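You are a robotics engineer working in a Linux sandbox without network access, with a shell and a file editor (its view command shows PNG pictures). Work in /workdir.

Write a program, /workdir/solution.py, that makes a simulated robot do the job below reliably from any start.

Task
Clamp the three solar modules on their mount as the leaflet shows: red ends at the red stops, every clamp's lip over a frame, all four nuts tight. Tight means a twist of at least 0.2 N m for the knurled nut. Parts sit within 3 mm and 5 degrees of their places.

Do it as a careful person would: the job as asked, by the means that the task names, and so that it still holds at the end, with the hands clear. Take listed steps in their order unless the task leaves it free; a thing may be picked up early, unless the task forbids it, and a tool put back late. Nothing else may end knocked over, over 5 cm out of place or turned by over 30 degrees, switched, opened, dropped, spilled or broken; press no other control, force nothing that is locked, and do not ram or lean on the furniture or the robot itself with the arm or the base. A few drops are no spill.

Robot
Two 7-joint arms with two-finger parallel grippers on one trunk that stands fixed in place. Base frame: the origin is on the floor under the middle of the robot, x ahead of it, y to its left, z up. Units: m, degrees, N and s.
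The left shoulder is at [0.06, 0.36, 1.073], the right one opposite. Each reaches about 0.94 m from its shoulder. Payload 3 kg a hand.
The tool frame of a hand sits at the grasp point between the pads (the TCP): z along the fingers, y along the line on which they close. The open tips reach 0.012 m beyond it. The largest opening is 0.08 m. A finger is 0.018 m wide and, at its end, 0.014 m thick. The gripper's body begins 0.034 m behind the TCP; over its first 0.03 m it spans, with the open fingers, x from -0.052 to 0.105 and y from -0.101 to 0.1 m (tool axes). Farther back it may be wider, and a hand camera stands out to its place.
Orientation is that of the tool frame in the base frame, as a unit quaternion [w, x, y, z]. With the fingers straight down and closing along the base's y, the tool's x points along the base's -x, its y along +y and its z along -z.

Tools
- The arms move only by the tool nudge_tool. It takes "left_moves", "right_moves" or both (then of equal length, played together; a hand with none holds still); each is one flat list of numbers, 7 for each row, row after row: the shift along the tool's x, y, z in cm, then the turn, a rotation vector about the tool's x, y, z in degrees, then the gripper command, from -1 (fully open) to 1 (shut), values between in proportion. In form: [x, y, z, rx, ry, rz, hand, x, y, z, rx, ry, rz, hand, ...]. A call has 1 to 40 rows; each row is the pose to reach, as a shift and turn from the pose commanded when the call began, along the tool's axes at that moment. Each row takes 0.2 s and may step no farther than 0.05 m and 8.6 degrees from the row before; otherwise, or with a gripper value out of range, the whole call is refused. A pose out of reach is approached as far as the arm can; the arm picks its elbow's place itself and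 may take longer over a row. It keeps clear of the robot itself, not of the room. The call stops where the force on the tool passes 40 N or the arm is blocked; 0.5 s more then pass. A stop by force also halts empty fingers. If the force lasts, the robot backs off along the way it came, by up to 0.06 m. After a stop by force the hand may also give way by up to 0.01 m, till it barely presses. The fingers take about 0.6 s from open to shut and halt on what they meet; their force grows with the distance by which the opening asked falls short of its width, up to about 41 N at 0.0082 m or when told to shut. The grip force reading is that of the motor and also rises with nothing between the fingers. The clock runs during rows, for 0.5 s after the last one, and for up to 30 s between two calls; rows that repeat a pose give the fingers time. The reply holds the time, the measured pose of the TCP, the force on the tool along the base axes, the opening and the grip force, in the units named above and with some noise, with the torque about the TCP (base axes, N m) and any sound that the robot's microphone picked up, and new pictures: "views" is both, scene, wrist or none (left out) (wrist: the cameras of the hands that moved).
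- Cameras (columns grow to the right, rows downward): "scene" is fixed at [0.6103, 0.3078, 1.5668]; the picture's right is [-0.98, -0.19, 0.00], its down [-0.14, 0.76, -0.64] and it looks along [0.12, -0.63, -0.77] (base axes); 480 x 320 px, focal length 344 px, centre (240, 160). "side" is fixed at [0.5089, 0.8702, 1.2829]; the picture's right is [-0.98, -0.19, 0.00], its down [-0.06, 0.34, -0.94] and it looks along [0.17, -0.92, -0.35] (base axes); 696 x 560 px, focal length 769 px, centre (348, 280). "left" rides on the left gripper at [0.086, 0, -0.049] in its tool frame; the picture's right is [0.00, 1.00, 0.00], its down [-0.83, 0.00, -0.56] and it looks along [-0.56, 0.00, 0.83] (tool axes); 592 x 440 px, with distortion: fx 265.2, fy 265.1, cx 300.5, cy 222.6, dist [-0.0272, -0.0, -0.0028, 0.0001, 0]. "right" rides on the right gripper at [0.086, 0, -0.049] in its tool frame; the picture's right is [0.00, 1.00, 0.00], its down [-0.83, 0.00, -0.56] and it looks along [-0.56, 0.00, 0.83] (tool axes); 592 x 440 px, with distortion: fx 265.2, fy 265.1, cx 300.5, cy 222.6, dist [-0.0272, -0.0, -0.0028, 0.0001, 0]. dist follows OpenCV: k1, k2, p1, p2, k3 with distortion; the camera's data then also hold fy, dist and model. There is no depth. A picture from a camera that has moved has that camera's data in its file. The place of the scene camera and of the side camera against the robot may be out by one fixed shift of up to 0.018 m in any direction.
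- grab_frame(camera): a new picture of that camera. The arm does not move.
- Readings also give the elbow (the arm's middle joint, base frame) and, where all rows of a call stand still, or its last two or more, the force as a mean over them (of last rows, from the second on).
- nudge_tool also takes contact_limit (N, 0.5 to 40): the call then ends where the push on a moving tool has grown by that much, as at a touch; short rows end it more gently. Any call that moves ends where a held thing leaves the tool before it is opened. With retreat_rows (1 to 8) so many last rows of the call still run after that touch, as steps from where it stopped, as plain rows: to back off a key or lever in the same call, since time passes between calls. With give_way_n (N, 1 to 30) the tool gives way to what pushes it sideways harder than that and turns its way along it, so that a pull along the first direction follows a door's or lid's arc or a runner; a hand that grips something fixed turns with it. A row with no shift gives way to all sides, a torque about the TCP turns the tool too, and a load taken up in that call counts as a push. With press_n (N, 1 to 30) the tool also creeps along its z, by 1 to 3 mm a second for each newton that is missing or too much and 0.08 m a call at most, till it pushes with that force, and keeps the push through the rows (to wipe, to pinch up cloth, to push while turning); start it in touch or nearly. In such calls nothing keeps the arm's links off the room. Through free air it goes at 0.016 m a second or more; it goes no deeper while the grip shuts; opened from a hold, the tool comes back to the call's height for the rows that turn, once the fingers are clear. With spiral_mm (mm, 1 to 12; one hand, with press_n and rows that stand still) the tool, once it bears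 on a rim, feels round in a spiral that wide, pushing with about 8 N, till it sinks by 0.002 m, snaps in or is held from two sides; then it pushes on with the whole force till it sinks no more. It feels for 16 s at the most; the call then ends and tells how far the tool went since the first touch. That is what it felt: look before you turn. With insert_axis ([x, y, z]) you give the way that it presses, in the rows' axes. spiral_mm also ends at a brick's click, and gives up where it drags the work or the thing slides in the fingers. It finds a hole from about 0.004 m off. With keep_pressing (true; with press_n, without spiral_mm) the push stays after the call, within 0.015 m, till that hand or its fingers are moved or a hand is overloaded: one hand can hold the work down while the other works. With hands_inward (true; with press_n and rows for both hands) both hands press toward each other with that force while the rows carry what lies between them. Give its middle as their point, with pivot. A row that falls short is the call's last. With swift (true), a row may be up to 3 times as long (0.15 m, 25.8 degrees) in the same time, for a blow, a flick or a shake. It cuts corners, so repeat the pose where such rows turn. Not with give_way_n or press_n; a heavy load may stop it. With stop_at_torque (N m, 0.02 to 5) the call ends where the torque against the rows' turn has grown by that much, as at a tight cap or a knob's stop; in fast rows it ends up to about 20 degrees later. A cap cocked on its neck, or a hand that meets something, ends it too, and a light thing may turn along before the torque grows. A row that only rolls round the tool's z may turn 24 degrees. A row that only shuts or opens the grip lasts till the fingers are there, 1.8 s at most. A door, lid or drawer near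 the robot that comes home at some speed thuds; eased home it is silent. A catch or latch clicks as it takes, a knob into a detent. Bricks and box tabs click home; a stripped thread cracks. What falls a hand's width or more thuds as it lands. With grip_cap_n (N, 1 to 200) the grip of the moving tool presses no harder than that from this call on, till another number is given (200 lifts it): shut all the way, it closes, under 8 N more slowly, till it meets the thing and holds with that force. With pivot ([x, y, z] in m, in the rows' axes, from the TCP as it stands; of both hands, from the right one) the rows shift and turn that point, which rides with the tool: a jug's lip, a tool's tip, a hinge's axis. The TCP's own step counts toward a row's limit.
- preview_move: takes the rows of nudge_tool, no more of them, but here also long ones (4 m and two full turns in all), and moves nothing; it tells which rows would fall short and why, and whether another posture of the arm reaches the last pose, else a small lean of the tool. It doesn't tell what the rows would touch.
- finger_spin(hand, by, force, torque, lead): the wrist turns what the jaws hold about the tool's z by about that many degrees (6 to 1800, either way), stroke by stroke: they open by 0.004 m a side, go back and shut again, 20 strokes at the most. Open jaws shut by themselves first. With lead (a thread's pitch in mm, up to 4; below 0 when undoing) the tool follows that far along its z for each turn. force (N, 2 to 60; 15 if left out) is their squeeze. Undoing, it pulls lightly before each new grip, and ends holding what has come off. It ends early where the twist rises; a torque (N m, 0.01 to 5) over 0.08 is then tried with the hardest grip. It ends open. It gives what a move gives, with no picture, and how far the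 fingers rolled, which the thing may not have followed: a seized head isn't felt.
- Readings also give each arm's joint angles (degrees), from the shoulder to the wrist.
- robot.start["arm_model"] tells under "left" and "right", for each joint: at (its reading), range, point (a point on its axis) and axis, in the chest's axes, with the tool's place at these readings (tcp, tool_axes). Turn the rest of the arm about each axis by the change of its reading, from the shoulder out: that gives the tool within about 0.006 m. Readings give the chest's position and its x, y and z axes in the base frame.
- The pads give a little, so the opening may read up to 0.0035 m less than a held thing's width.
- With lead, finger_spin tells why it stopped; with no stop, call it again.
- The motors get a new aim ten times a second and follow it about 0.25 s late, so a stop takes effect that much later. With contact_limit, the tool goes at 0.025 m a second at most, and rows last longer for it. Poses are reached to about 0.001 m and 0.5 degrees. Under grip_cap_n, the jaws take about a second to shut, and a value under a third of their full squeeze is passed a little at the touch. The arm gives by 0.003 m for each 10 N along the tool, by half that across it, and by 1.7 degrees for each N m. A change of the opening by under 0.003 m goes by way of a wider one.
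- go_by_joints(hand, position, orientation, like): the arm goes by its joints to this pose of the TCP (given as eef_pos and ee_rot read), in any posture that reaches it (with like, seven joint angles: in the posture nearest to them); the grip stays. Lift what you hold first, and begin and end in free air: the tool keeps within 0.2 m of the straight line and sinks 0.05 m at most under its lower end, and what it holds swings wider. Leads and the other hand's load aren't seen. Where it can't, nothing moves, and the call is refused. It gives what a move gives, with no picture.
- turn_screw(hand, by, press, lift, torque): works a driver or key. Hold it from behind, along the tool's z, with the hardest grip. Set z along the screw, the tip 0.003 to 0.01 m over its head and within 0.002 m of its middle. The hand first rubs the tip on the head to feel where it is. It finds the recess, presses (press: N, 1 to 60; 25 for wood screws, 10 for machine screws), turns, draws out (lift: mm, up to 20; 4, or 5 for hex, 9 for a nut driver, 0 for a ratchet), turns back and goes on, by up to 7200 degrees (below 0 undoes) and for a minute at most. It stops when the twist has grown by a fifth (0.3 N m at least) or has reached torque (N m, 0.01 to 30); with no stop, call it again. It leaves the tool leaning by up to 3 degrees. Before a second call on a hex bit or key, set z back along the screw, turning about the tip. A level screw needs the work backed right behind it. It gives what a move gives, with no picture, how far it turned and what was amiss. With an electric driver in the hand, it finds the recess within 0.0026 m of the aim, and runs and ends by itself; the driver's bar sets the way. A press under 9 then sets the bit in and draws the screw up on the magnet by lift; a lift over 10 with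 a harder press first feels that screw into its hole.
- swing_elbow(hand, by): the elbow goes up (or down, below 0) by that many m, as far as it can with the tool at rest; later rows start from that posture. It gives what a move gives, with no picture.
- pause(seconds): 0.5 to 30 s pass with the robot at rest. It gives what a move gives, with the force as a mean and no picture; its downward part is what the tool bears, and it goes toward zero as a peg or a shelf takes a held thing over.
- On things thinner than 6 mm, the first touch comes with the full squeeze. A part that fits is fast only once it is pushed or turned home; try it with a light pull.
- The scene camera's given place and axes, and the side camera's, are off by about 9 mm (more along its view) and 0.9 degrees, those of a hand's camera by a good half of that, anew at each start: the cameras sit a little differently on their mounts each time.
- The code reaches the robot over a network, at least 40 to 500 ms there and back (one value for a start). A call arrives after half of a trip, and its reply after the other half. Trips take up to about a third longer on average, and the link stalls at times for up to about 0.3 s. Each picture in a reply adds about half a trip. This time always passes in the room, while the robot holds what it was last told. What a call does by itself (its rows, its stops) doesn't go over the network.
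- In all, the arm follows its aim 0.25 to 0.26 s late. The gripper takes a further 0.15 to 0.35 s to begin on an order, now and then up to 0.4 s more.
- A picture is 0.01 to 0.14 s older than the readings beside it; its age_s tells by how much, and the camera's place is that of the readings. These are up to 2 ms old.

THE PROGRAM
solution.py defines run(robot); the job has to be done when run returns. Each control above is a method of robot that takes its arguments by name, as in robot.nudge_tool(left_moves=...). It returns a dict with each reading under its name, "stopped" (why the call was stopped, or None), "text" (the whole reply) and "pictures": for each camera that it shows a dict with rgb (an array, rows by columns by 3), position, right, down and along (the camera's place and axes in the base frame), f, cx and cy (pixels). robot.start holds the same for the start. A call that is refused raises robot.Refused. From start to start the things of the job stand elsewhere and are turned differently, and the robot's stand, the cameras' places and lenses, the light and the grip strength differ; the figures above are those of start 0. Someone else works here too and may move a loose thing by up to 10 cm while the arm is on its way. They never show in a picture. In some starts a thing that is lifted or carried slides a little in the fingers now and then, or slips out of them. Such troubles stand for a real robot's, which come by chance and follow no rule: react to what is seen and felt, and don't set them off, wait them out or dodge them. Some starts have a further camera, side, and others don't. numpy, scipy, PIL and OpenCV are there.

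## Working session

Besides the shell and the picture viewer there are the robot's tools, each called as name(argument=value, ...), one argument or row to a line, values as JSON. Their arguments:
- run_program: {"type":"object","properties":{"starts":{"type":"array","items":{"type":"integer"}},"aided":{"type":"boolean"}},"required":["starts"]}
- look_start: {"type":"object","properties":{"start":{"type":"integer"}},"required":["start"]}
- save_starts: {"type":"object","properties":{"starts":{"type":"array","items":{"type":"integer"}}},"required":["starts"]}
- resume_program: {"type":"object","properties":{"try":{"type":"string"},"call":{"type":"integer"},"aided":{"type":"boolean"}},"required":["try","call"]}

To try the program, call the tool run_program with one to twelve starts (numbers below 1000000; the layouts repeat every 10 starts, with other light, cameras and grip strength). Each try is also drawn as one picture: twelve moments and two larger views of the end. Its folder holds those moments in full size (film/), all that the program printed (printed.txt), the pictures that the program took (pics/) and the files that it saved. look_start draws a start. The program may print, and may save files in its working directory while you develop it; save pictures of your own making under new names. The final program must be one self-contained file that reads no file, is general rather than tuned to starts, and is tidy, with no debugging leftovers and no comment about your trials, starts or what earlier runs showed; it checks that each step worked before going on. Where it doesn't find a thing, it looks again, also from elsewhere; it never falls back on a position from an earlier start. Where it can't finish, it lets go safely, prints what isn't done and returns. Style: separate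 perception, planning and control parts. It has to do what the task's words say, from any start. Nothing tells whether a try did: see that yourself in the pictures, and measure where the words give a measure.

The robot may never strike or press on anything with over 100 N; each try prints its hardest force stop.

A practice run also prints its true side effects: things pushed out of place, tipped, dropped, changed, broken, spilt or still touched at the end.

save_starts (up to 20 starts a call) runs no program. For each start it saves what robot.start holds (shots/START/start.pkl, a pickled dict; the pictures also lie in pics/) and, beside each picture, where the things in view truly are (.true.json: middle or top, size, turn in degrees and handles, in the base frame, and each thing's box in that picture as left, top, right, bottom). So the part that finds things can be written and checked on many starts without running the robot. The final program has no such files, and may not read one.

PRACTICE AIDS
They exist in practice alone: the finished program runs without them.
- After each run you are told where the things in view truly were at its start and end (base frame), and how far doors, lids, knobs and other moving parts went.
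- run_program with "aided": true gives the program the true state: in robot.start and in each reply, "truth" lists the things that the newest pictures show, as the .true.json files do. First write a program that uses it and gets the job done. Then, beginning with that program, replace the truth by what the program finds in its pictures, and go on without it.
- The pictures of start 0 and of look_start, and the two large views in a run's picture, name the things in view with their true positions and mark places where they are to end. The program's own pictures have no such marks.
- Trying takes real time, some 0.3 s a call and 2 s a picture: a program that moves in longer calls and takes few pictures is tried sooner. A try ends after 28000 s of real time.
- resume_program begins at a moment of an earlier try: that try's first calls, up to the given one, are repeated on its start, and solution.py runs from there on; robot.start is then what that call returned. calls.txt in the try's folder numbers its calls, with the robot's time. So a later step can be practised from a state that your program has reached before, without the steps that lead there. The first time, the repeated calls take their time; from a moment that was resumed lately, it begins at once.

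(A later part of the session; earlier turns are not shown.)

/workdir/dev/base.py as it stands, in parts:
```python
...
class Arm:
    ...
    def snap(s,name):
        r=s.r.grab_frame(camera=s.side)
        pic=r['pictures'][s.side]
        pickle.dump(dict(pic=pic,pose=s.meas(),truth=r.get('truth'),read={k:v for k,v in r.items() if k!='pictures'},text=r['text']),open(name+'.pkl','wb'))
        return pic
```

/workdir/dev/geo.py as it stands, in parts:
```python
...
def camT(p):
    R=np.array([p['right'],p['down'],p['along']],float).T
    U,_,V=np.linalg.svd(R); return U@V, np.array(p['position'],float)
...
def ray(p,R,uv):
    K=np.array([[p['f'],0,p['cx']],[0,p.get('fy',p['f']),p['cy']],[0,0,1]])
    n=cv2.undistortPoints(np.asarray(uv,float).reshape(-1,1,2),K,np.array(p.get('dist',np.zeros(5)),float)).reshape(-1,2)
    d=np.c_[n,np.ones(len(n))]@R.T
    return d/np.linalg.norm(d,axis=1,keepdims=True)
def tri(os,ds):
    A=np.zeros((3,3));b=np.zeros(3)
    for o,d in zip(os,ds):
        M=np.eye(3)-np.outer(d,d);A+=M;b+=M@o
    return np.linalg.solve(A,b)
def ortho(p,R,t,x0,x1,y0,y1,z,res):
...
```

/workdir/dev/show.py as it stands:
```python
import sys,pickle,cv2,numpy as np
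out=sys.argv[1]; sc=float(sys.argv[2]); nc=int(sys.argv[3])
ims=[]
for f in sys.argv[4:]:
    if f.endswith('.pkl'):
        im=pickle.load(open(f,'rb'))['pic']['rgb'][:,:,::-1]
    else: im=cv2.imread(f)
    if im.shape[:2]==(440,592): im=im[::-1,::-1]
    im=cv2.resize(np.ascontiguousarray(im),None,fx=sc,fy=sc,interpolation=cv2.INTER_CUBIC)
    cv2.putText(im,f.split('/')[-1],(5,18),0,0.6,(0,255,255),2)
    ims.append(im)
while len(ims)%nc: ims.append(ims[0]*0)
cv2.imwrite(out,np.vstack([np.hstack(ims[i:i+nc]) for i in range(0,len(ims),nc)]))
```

```bash
cd /workdir; R=runs/005_start0; cut -c1-600 $R/printed.txt | head -20; python3 dev/show.py view/a.png 1.5 2 $R/h0.pkl $R/h45.pkl $R/h90.pkl $R/h90c.pkl $R/h90e.pkl $R/h0b.pkl;  python3 dev/show.py view/b.png 1.5 2 $R/L0.pkl $R/L1.pkl $R/L2.pkl $R/L3.pkl $R/f0.3.pkl $R/f1.pkl
```

```text
go left [0.55 0.08 1.07] err mm [-0.8  0.9  0.1] deg [0. 0. 0.] None [35.3, 2.7, -5.7, 115.3, 0.3, 62.0, 29.5] F [0.6, -0.3, -0.1] o 0.08 t 2.1
go left [0.6  0.08 1.07] err mm [-0.3  0.5 -0.5] deg [ 0.06  0.18 -0.25] None [35.1, 1.6, -6.2, 123.9, -20.7, 34.2, 44.1] F [0.0, -0.2, 0.2] o 0.08 t 4.5
go left [0.5  0.15 1.07] err mm [ 0.7 -0.3  1.3] deg [0.22 0.12 0.07] None [33.7, -13.3, -1.5, 136.5, -30.6, 52.8, 89.9] F [-0.3, -0.1, -0.2] o 0.08 t 7.3
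go left [0.6  0.05 1.07] err mm [ 1.9 -1.2  1.1] deg [ 0.13 -0.03 -0.05] None [34.8, 10.3, 0.9, 108.2, -29.0, 58.4, 90.5] F [-0.1, -0.7, -0.4] o 0.08 t 9.7
go left [0.5  0.1  1.07] err mm [0.9 0.1 1.1] deg [0.46 0.   0.23] None [30.5, -6.1, 0.0, 125.8, 0.4, 60.2, 30.0] F [-0.7, -0.2, -0.7] o 0.08 t 12.2
go left [0.5  0.06 1.05] err mm [0.1 0.8 0.1] deg [-0.08 -0.08  0.16] None [33.6, -1.4, 0.7, 123.4, -0.1, 57.9, -55.9] F [0.2, 0.1, 0.2] o 0.08 t 15.4
go left [0.5  0.02 1.04] err mm [-0.3  0.7 -0.6] deg [ 0.29 -0.1   0.03] None [33.8, -1.7, -5.9, 134.4, 78.4, 48.5, -119.7] F [0.6, 0.2, -0.5] o 0.08 t 17.9
go right [ 0.5  -0.17  0.98] err mm [-1.5 -0.4 -1.3] deg [0. 0. 0.] None [-2.7, -5.1, 26.0, 138.8, 3.1, 45.9, 21.1] F [-0.6, -0.5, -0.2] o 0.0799 t 20.7
go right [ 0.5  -0.17  0.98] err mm [ 0.4 -0.5 -0.2] deg [-0.11 -0.04  0.23] None [-0.1, -4.8, 23.4, 138.4, 2.7, 46.1, -23.6] F [-0.1, -0.3, 0.1] o 0.0799 t 23.6
go right [ 0.5  -0.17  0.98] err mm [-0.1  0.   0.7] deg [-0.08  0.08  0.16] None [2.4, -4.8, 20.9, 138.3, 2.4, 46.4, -68.3] F [0.5, 0.4, -0.1] o 0.0799 t 26.4
go right [ 0.5  -0.17  0.98] err mm [-0.2  0.   0.7] deg [-0.08  0.08  0.16] None [2.4, -4.8, 20.9, 138.3, 2.4, 46.4, -68.3] F [0.0, 0.3, 0.6] o 0.056 t 29.4
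go right [ 0.5  -0.17  0.98] err mm [-0.2  0.   0.7] deg [-0.08  0.08  0.16] None [2.4, -4.8, 20.9, 138.3, 2.4, 46.4, -68.3] F [0.7, 0.3, -0.1] o 0.028 t 32.8
go right [ 0.5  -0.17  0.98] err mm [-0.2  0.   0.7] deg [-0.08  0.08  0.16] None [2.4, -4.8, 20.9, 138.3, 2.4, 46.4, -68.3] F [-0.3, -0.8, -0.3] o 0.0 t 36.2
go right [ 0.5  -0.1   0.98] err mm [-0.1 -0.3  1.9] deg [-0.08  0.08  0.16] None [5.9, 0.5, 24.7, 132.2, -0.2, 47.5, -59.2] F [0.1, 0.3, 0.1] o 0.0399 t 39.5
go right [ 0.5  -0.1   0.93] err mm [-0.6 -1.5  1.7] deg [-0.08  0.08  0.16] None [6.2, 6.0, 24.2, 134.5, -3.8, 40.3, -56.8] F [-0.4, 0.2, 0.3] o 0.0801 t 42.7
go right [ 0.5  -0.12  0.91] err mm [ 0.6  0.8 -0.3] deg [0. 0. 0.] None [11.8, 7.2, 16.7, 136.7, -3.4, 36.4, 31.1] F [0.6, -0.2, -0.4] o 0.0801 t 47.1
{'stopped': None, 'text': 'right hand would fall short: row 1 (row 1: the arm is stretched; short by 0.07 m and 0.0 degrees; no clear posture reaches the last pose from here)', 'right hand would fall short': 'row 1 (row 1: the arm is stretched; short by 0.07 m and 0.0 degrees; no clear posture reaches the last pose from here)', 'truth': [{'name': 'solar module', 'centre': [0.726, 0.013, 0.747], 'size': [0.055, 0.14, 0.014], 'yaw': 99.0, 'tilt': 0, 'foot_top_z': [0.74, 0.754]}, {'name': 'solar module', 'centre': [0.845, -0.468, 0.747], 'size': [0.055, 0.14, 0.014], 'yaw': -91.0, 'tilt': 0, 'foo
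clock: 47.1
left_eef_pos: [0.4995, 0.0206, 1.0395]
left_ee_rot: [0.331, 0.626, 0.623, -0.333]
```

View /workdir/view/a.png

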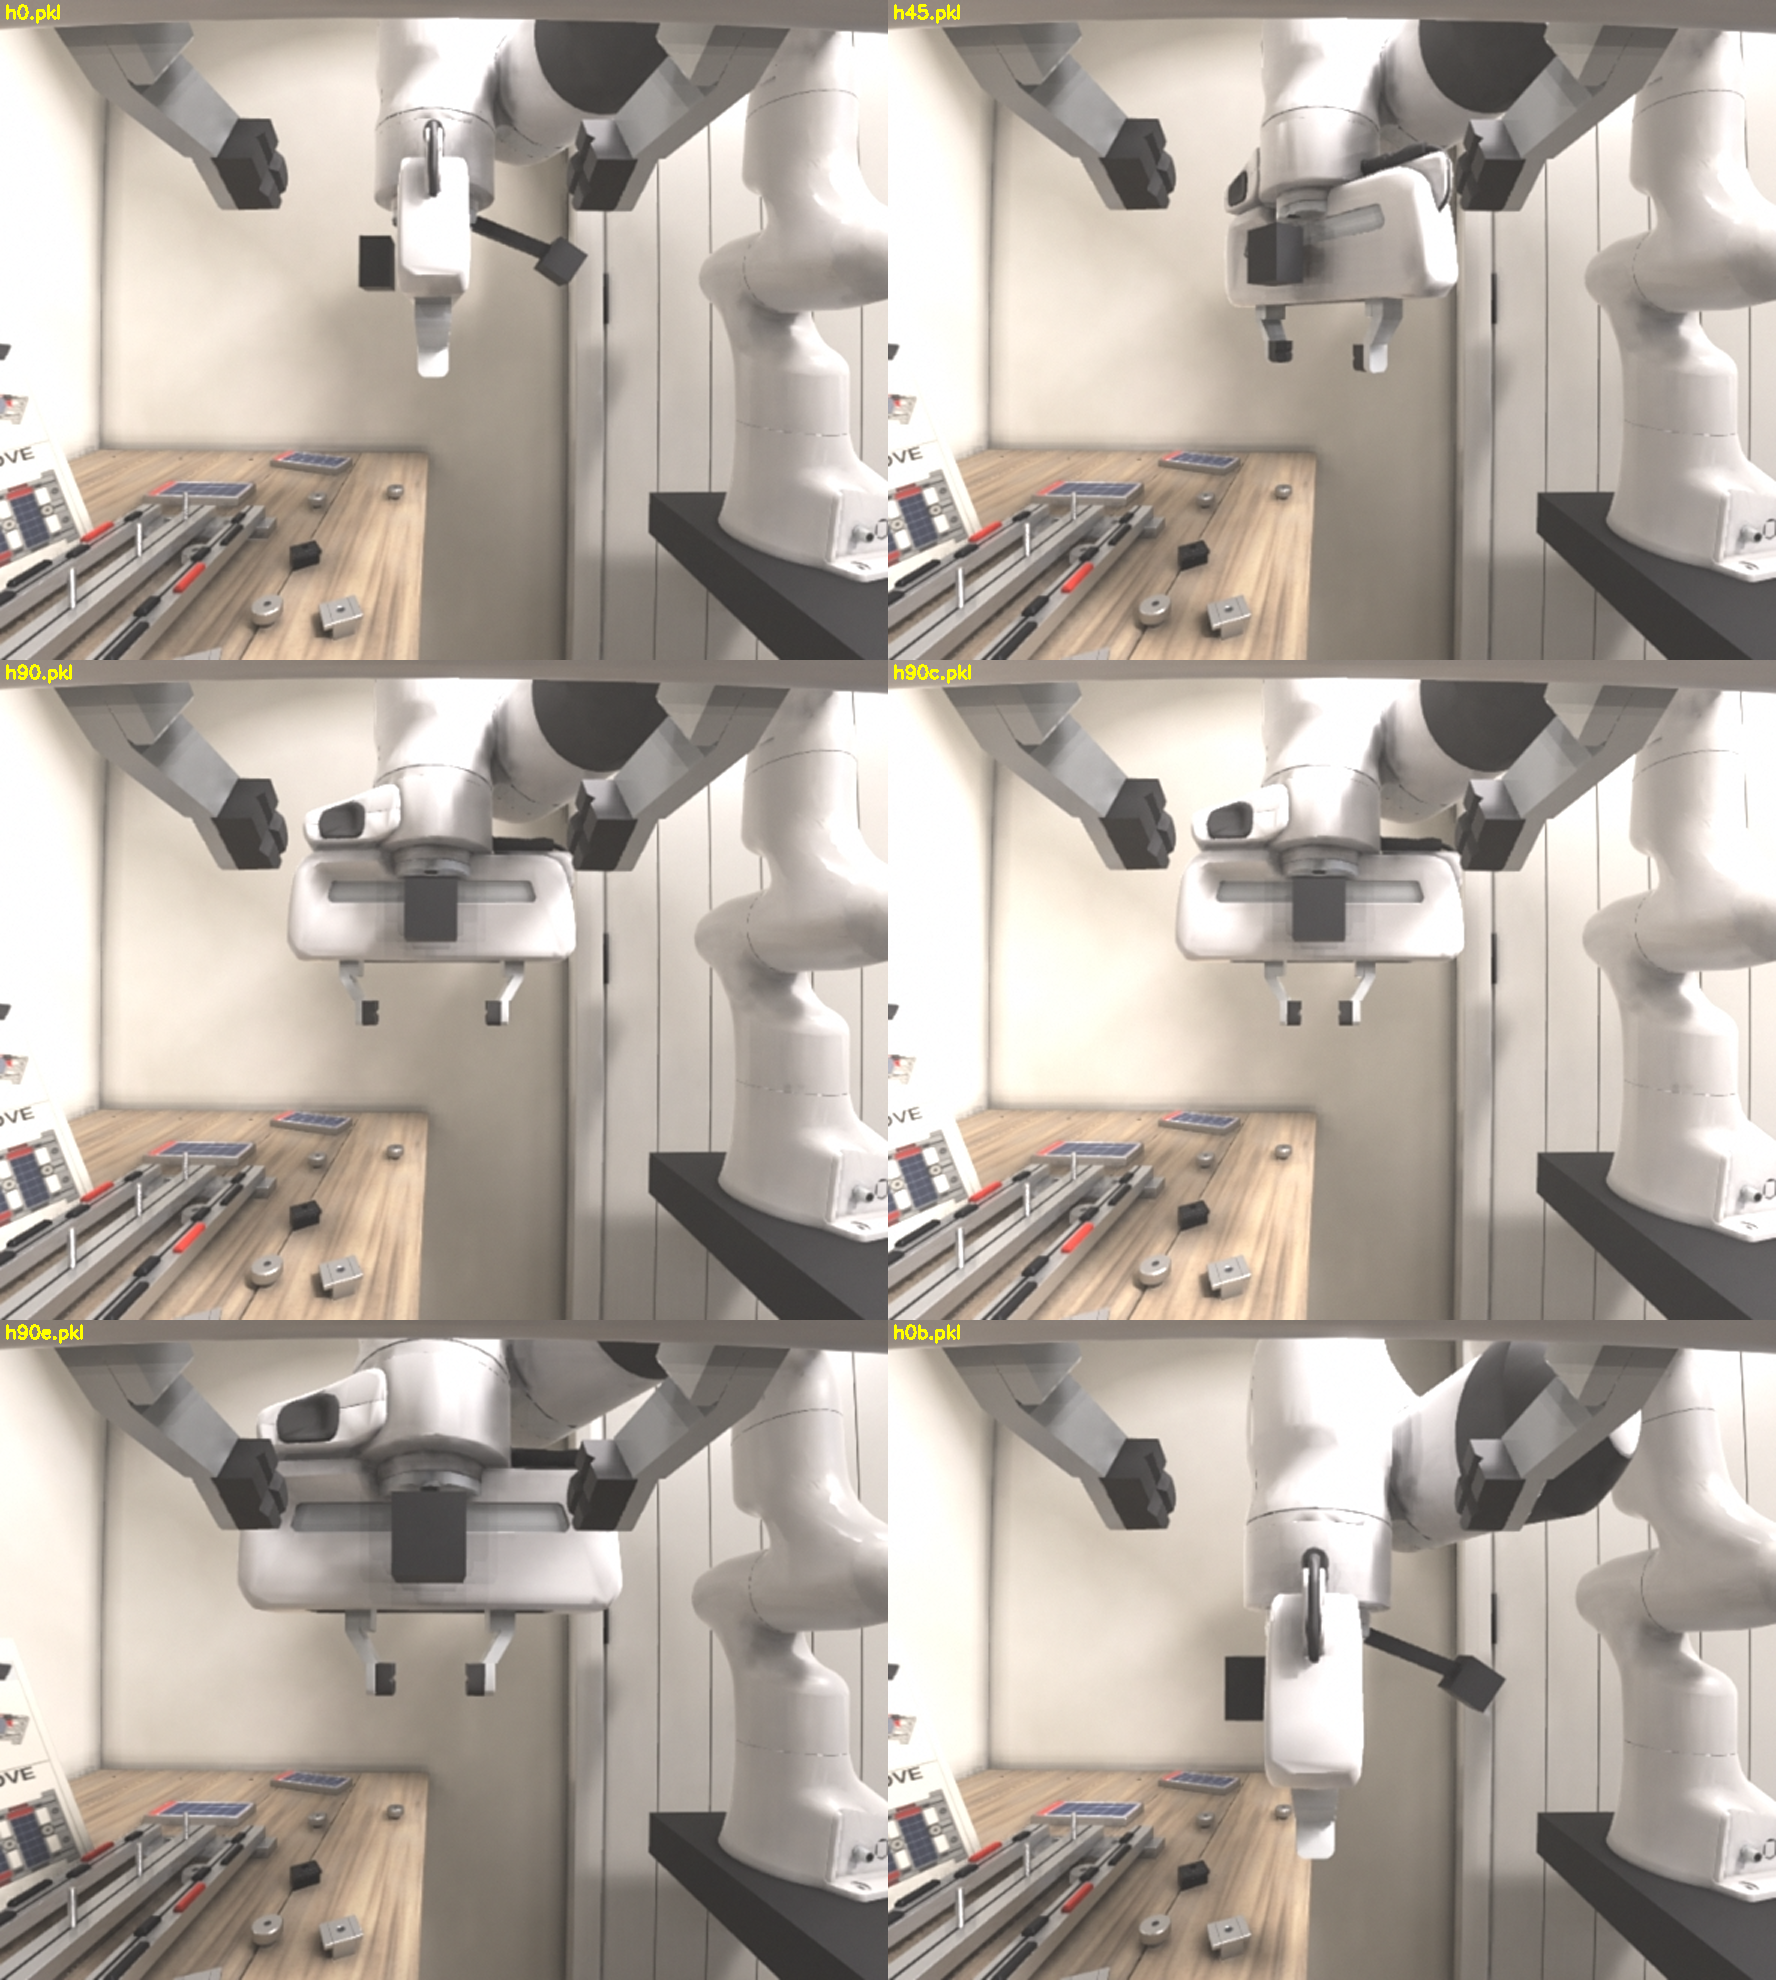

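View /workdir/view/b.png

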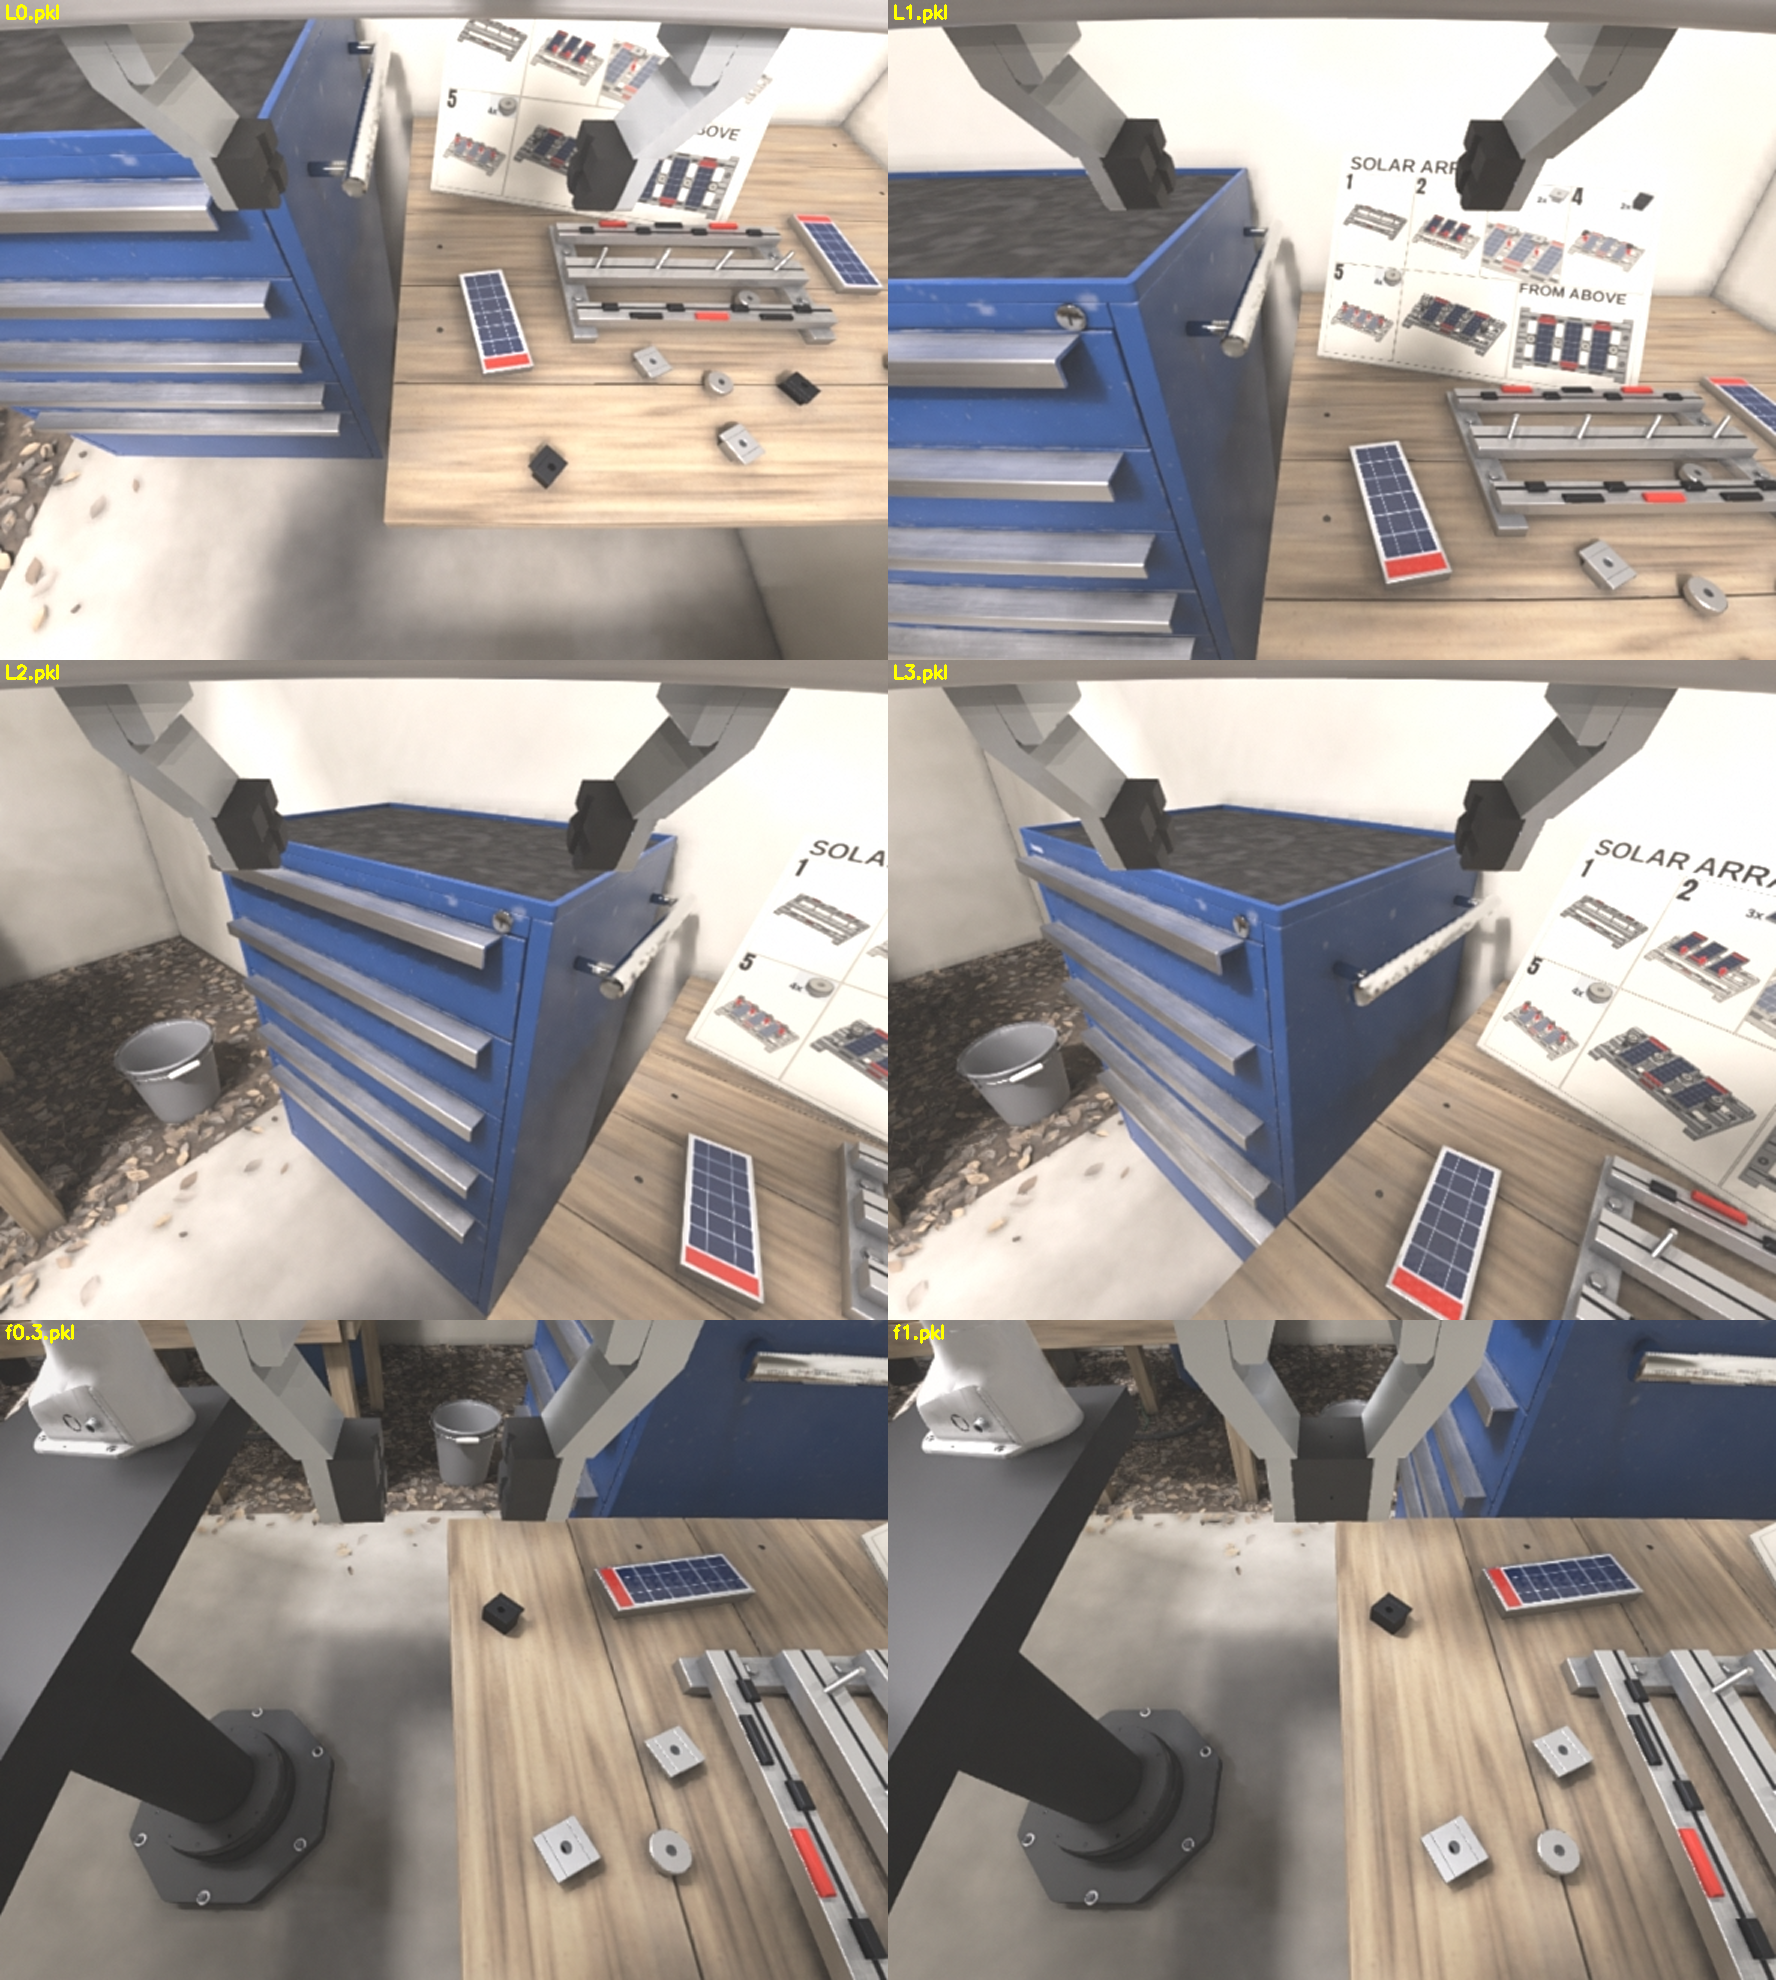

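```bash
cd /workdir; cat > dev/m2.py <<'EOF'
import sys; sys.path.insert(0,'dev')
from geo import *
def L(n):
    p=pickle.load(open(f'runs/005_start0/{n}.pkl','rb'))['pic']; R,t=camT(p); return p,R,t
def uv(u,v,sc=1.5): return [591-((u%888+.5)/sc-.5),439-((v%660+.5)/sc-.5)]
def T(*obs):
    os=[];ds=[]
    for n,u,v in obs:
        p,R,t=L(n); os.append(t); ds.append(ray(p,R,uv(u,v))[0])
    return np.round(tri(os,ds),4)
def onplane(n,u,v,ax,val):
    p,R,t=L(n); d=ray(p,R,uv(u,v))[0]; return t+d*(val-t[ax])/d[ax]
print('cab corner',T(('L1',1135,283),('L2',555,906),('L3',1279,910)))
print('handle tip',T(('L0',353,186),('L1',1235,345),('L2',611,987),('L3',1363,995)))
print('handle far',T(('L0',381,42),('L1',1277,228),('L2',690,898),('L3',1497,902)))
print('cab far',T(('L1',1245,170),('L2',676,836)))
print('drawer handle',T(('L0',211,229),('L1',1063,386),('L2',485,967),('L3',1222,973)))
print('leaflet bl',T(('L0',431,187),('L1',1318,355),('L2',688,1043),('L3',1478,1045)))
print('table fl',onplane('L0',385,522,2,0.74),'far right',onplane('L0',843,125,2,0.74),onplane('L1',1712,296,2,0.74), 'far left',onplane('L2',695,978,2,0.74))
print('leaflet br',onplane('L0',726,222,2,0.74))
tcp=np.array([0.4999,-0.1003,0.9819])
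for nm,u,v,dy in [('pad in bottom',395,1695,0.009),('pad out bottom',367,1695,0.009),('pad top',395,1662,0.009),('finger knee',367,1664,.009),('finger up',347,1632,.011),('finger root',345,1612,.011),('body bl',250,1608,0.02),('body l',238,1590,0.02),('body br',615,1605,0.02),('box bl',392,1582,0.052),('box tr',466,1492,0.052)]:
    print(nm,np.round((onplane('h90e',u,v,1,tcp[1]+dy)-tcp)*1000,1))
tcp=np.array([0.5006,-0.1192,0.9097])
for nm,u,v,dy in [('finger bl',1297,1858,0.054),('finger br',1334,1858,0.054),('body bl',1268,1785,0.09),('body br',1360,1785,0.09),('body tl',1268,1600,0.09),('box bl',1226,1720,0.016),('box tl',1226,1657,0.016),('cam low',1484,1712,0.012),('cam out',1505,1685,0.012),('flange l',1248,1600,0),('flange r',1392,1600,0)]:
    print(nm,np.round((onplane('h0b',u,v,1,tcp[1]+dy)-tcp)*1000,1))
ims=[]
for s in range(10):
    d=pickle.load(open(f'shots/{s}/start.pkl','rb'))
    row=[]
    for c in ['left','right']:
        p=d['pictures'][c]; im=ortho(p,*camT(p),0.4,1.3,-0.85,0.35,0.74,0.0025).copy()
        for y in np.arange(-0.8,0.31,0.1): cv2.line(im,(int((0.35-y)/0.0025),0),(int((0.35-y)/0.0025),400),(0,255,0) if abs(y)>0.01 else (255,0,0),1)
        for x in np.arange(0.5,1.3,0.1): cv2.line(im,(0,int((1.3-x)/0.0025)),(500,int((1.3-x)/0.0025)),(0,255,0),1)
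        cv2.putText(im,f'{s}{c}',(5,18),0,0.6,(255,255,0),2)
        row.append(im)
    ims.append(np.hstack(row))
cv2.imwrite('view/a.png',np.vstack([np.hstack(ims[i:i+2]) for i in range(0,10,2)])[:,:,::-1])
p,R,t=L('f0.3'); cv2.imwrite('view/b.png',np.hstack([cv2.resize(L(n)[0]['rgb'][::-1,::-1,::-1][40:160,a:a+150],None,fx=5,fy=5,interpolation=cv2.INTER_CUBIC) for n,a in [('f-1',100),('f0',150)]]))
EOF
python3 dev/m2.py
```

```text
cab corner [0.7423 0.2137 0.9643]
handle tip [0.7989 0.1652 0.8745]
handle far [1.1567 0.1633 0.8742]
cab far [1.2847 0.2313 0.9463]
drawer handle [0.7117 0.2645 0.8994]
leaflet bl [0.9702 0.0907 0.742 ]
table fl [0.51470931 0.12583541 0.74      ] far right [ 1.17934717 -0.6850834   0.74      ] [ 1.18016983 -0.67721338  0.74      ] far left [1.17048182 0.11978678 0.74      ]
leaflet br [ 0.90059223 -0.33495521  0.74      ]
pad in bottom [ 19.9   9.  -10.5]
pad out bottom [ 34.1   9.  -10.5]
pad top [19.9  9.   6.2]
finger knee [34.1  9.   5.2]
finger up [43.9 11.  21.3]
finger root [45.  11.  31.4]
body bl [88.9 20.  32.6]
body l [94.9 20.  41.4]
body br [-87.4  20.   34.4]
box bl [17.  52.  39.8]
box tr [-12.6  52.   76.4]
finger bl [10.4 54.  -7.1]
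finger br [-6.  54.  -7.2]
body bl [18.3 90.  37.7]
body br [-14.   90.   37.7]
body tl [ 18.4  90.  102.5]
box bl [50.9 16.  46.8]
box tl [51.  16.  80.6]
cam low [-89.7  12.   50.5]
cam out [-101.4   12.    65.3]
flange l [ 42.3   0.  113.2]
flange r [-41.    0.  113.3]
```

View /workdir/view/a.png

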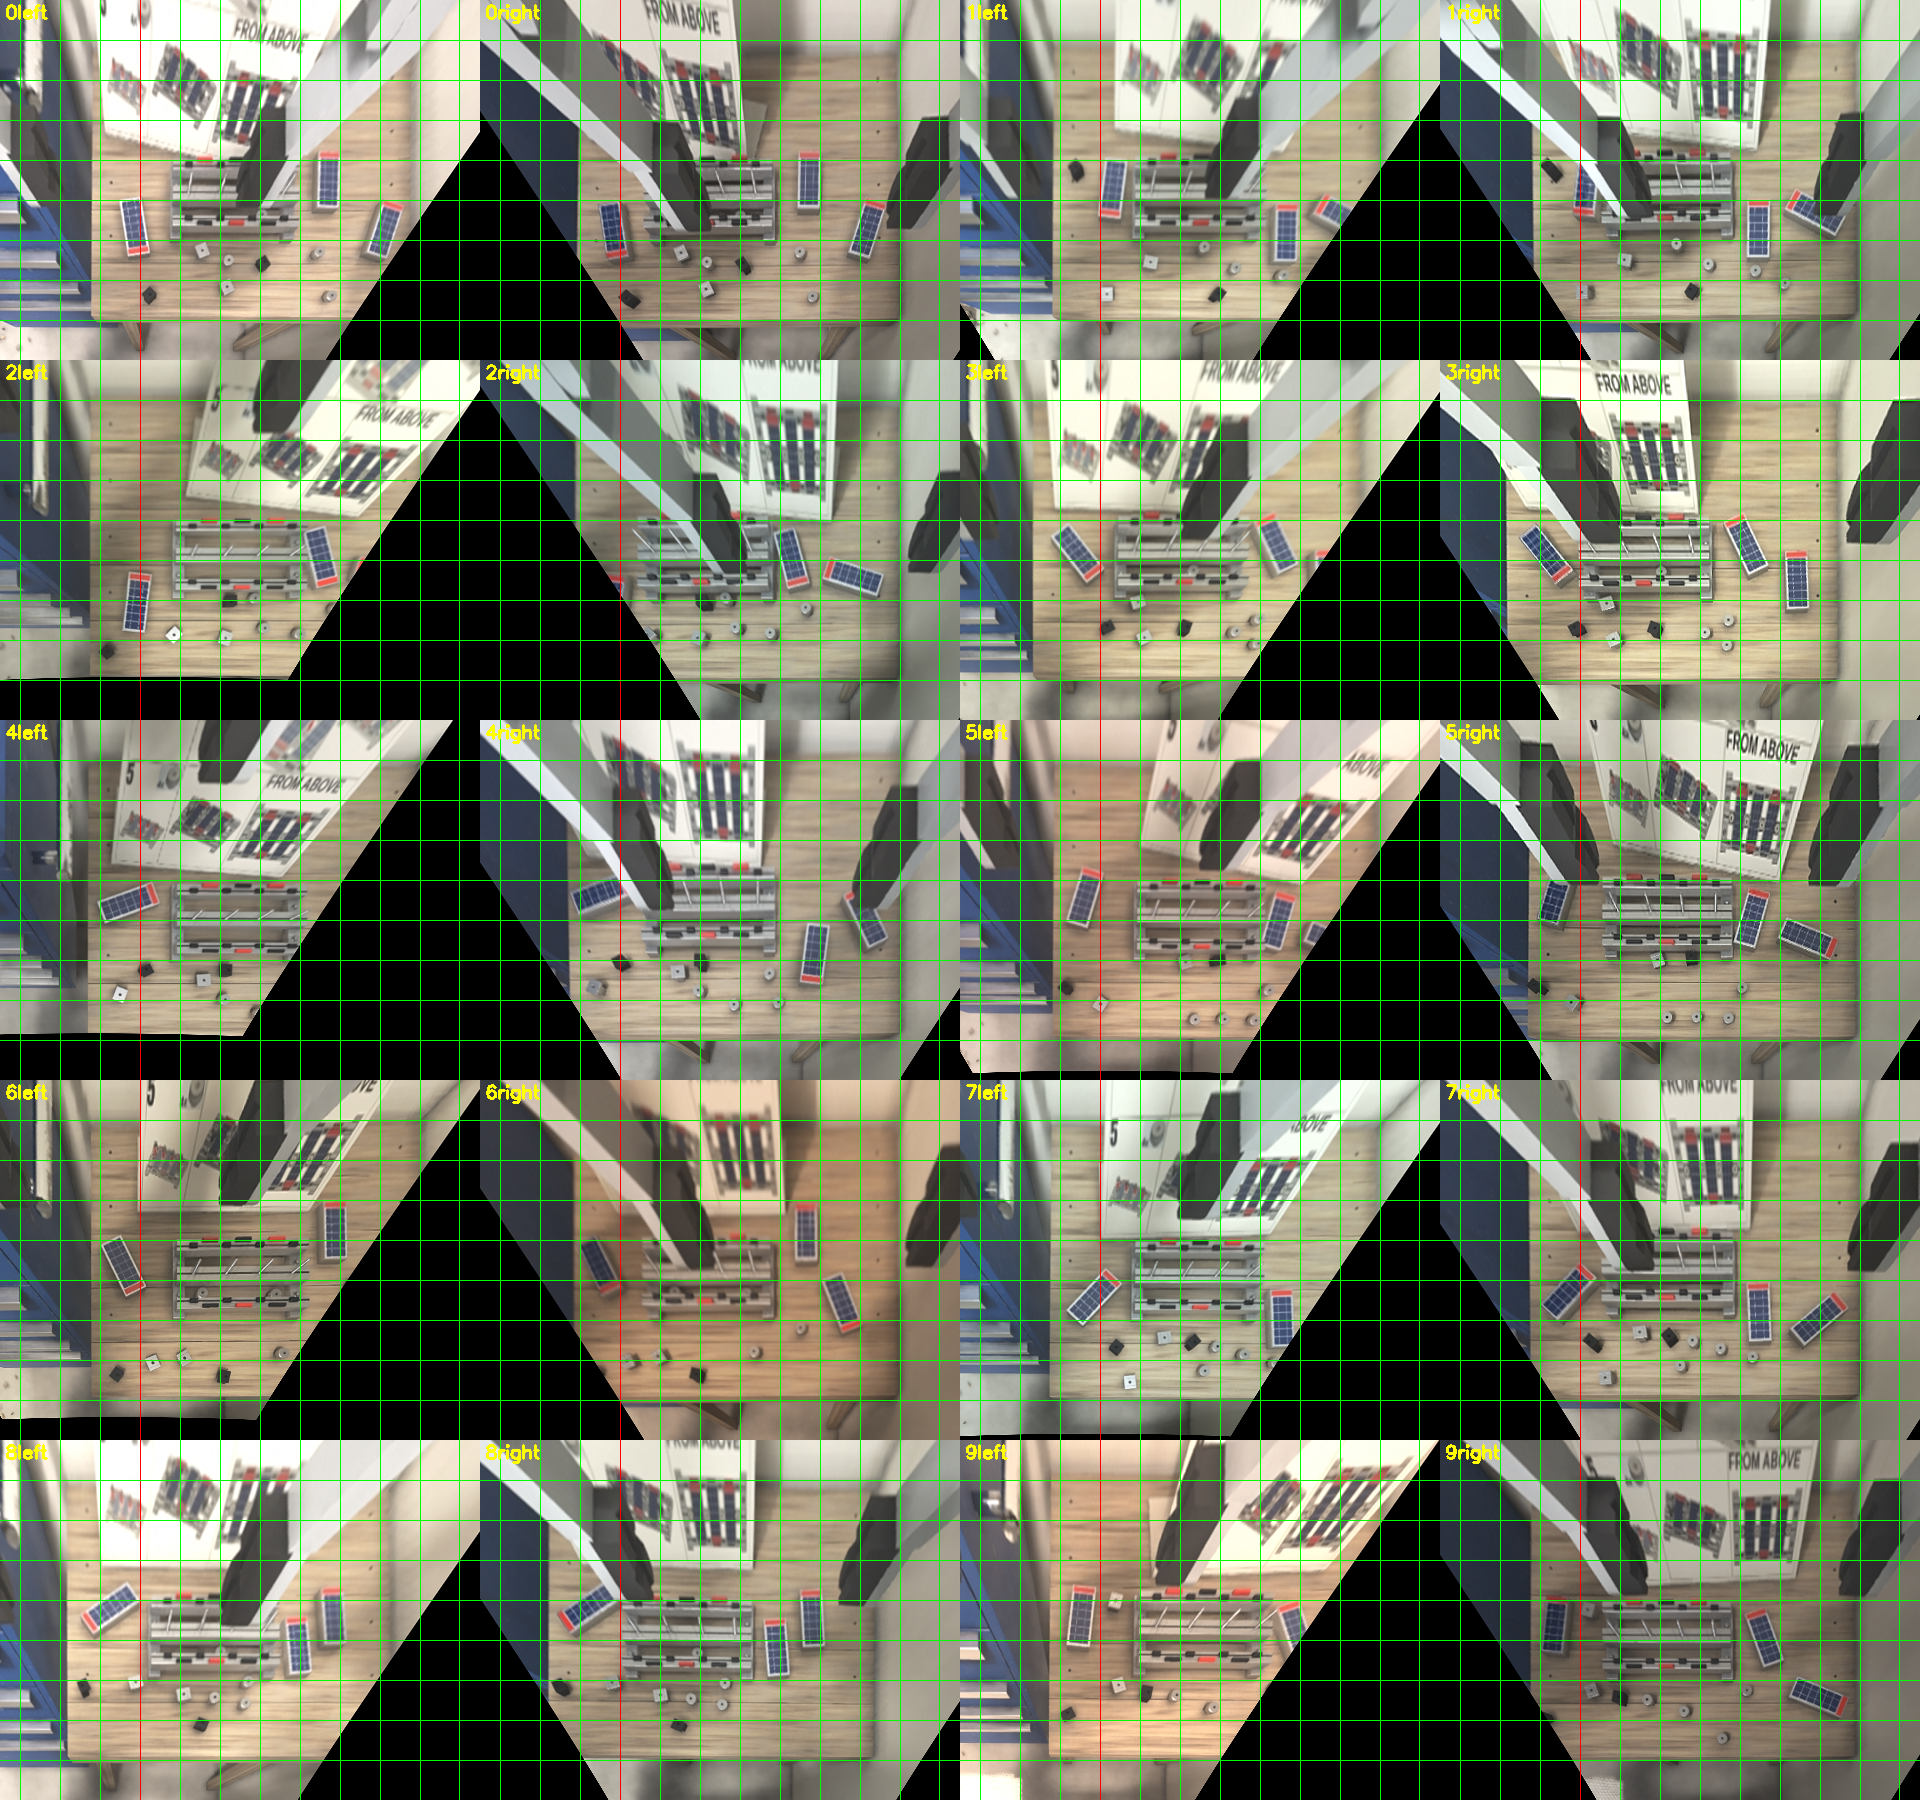

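View /workdir/view/b.png

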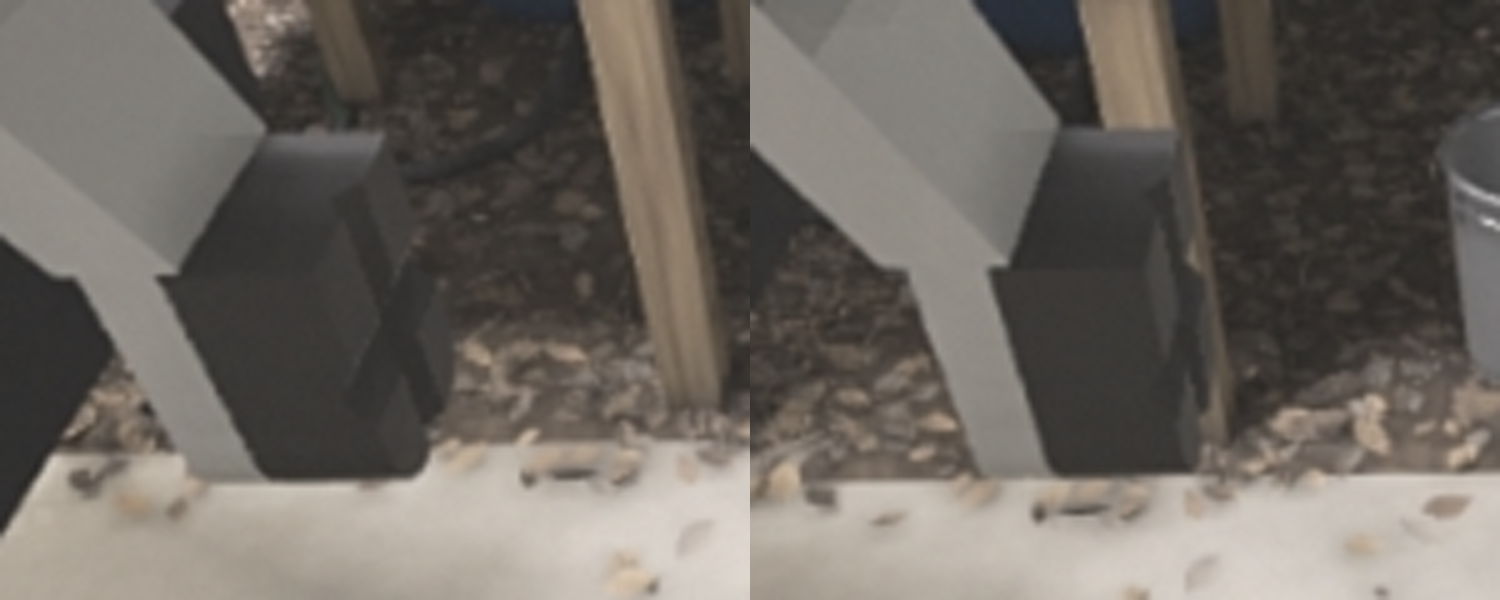

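```bash
cd /workdir; cat > dev/base.py <<'EOF'
import numpy as np, cv2, pickle
from scipy.spatial.transform import Rotation as Rot
DOWN=np.diag([-1.,1.,-1.])
def Rz(d): return Rot.from_euler('z',d,degrees=True).as_matrix()
def Ry(d): return Rot.from_euler('y',d,degrees=True).as_matrix()
def Rx(d): return Rot.from_euler('x',d,degrees=True).as_matrix()
def q2R(q): return Rot.from_quat([q[1],q[2],q[3],q[0]]).as_matrix()
def G(w): return 1-2*w/0.08
class Arm:
    def __init__(s,robot,side,g=-1):
        s.r=robot;s.side=side;s.last=robot.start
        s.p=np.array(s.last[side+'_eef_pos']);s.R=q2R(s.last[side+'_ee_rot']);s.g=g
    def meas(s): return np.array(s.last[s.side+'_eef_pos']),q2R(s.last[s.side+'_ee_rot'])
    def report(s,tag):
        mp,mR=s.meas();L=s.last;k=s.side+'_'
        print(tag,np.round(mp,4),'err',np.round((mp-s.p)*1000,1),np.round(Rot.from_matrix(s.R.T@mR).as_rotvec(degrees=True),2),'F',L.get(k+'mean force',L[k+'ft_force']),'M',L[k+'moment'],'o',L[k+'opening'],L[k+'finger_force'],'t',L['clock'],L['stopped'] or '',{a:b for a,b in L.items() if a not in s.r.start and 'mean' not in a and 'joints allow' not in a and 'stops so' not in a})
    def go(s,p=None,R=None,g=None,step=0.04,hold=0,tag='go',**kw):
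        p=s.p if p is None else np.array(p,float);R=s.R if R is None else R
        if g is not None: s.g=g
        d=s.R.T@(p-s.p);rv=Rot.from_matrix(s.R.T@R).as_rotvec(degrees=True)
        n=int(max(1,np.ceil(np.linalg.norm(d)/step),np.ceil(np.linalg.norm(rv)/8)))
        rows=[]
        for i in list(range(1,n+1))+[n]*hold: rows+=list(d*100*i/n)+list(rv*i/n)+[s.g]
        s.last=s.r.nudge_tool(**{s.side+'_moves':[float(x) for x in rows]},**kw)
        s.p,s.R=p,R
        s.report(tag)
        if s.last['stopped']: s.p,s.R=s.meas()
        return s.last
    def fine(s,p,R=None,n=4):
        p=np.array(p,float)
        s.go(p,R,hold=2)
        for i in range(n):
            e=p-s.meas()[0]
            if np.linalg.norm(e)<0.0003: break
            s.go(s.p+e,hold=2,tag='  fine')
    def dz(s,d,**kw): return s.go(s.p+[0,0,d],**kw)
    def snap(s,name):
        r=s.r.grab_frame(camera=s.side)
        pic=r['pictures'][s.side]
        pickle.dump(dict(pic=pic,pose=s.meas(),truth=r.get('truth'),read={k:v for k,v in s.last.items() if k!='pictures'}),open(name+'.pkl','wb'))
        if r.get('truth'):
            print('   snap',name,[(t['name'],t['centre'],t['yaw'],t['tilt']) for t in r['truth'] if np.linalg.norm(np.array(t['centre'])-s.p)<0.06])
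        return pic
EOF
cat dev/base.py > solution.py; cat >> solution.py <<'EOF'
MX,MY,PITCH=0.7885,-0.231,0.0745
def module(a,c,yaw,off,slot,name,pyaw=0):
    R=Rz(yaw)@DOWN; u=Rz(yaw)[:,0]
    p=np.array([c[0],c[1],0])+u*off
    a.go(p+[0,0,0.85],R,g=-1)
    a.fine(p+[0,0,0.79]); a.snap(name+'a')
    a.fine(p+[0,0,0.756])
    a.go(g=1,hold=2); a.snap(name+'b')
    a.dz(0.075,step=0.02,hold=3); a.snap(name+'c')
    q=np.array([MX,MY+slot*PITCH,0])+Rz(pyaw)[:,0]*off
    a.go(q+[0,0,0.83],Rz(pyaw)@DOWN,step=0.03)
    a.fine(q+[0,0,0.797]); a.snap(name+'d')
    a.dz(-0.014,contact_limit=4,step=0.002)
    a.go(g=G(0.062),hold=2); a.snap(name+'e')
    a.dz(0.05,step=0.02); a.snap(name+'f')
def run(robot):
    a=Arm(robot,'right'); l=Arm(robot,'left')
    l.go([0.40,0.2,1.12])
    a.go([0.7535,-0.3015,0.86],Ry(-8)@DOWN,g=G(0.04))
    a.fine([0.7535,-0.3015,0.80]); a.snap('n0')
    a.go([0.7535,-0.3015,0.758],contact_limit=5)
    a.go(g=1,hold=2); a.snap('n1')
    a.dz(0.05,step=0.02,hold=3); a.snap('n2')
    a.go([0.58,-0.38,0.81]); a.dz(-0.045,step=0.02); a.dz(-0.012,contact_limit=3,step=0.002)
    a.go(g=G(0.04),hold=2); a.dz(0.1)
    module(a,[0.726,0.013],9,-0.028,0,'m0')
    module(a,[0.845,-0.468],-1,-0.040,1,'m1')
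EOF
```

```text
(no output)
```

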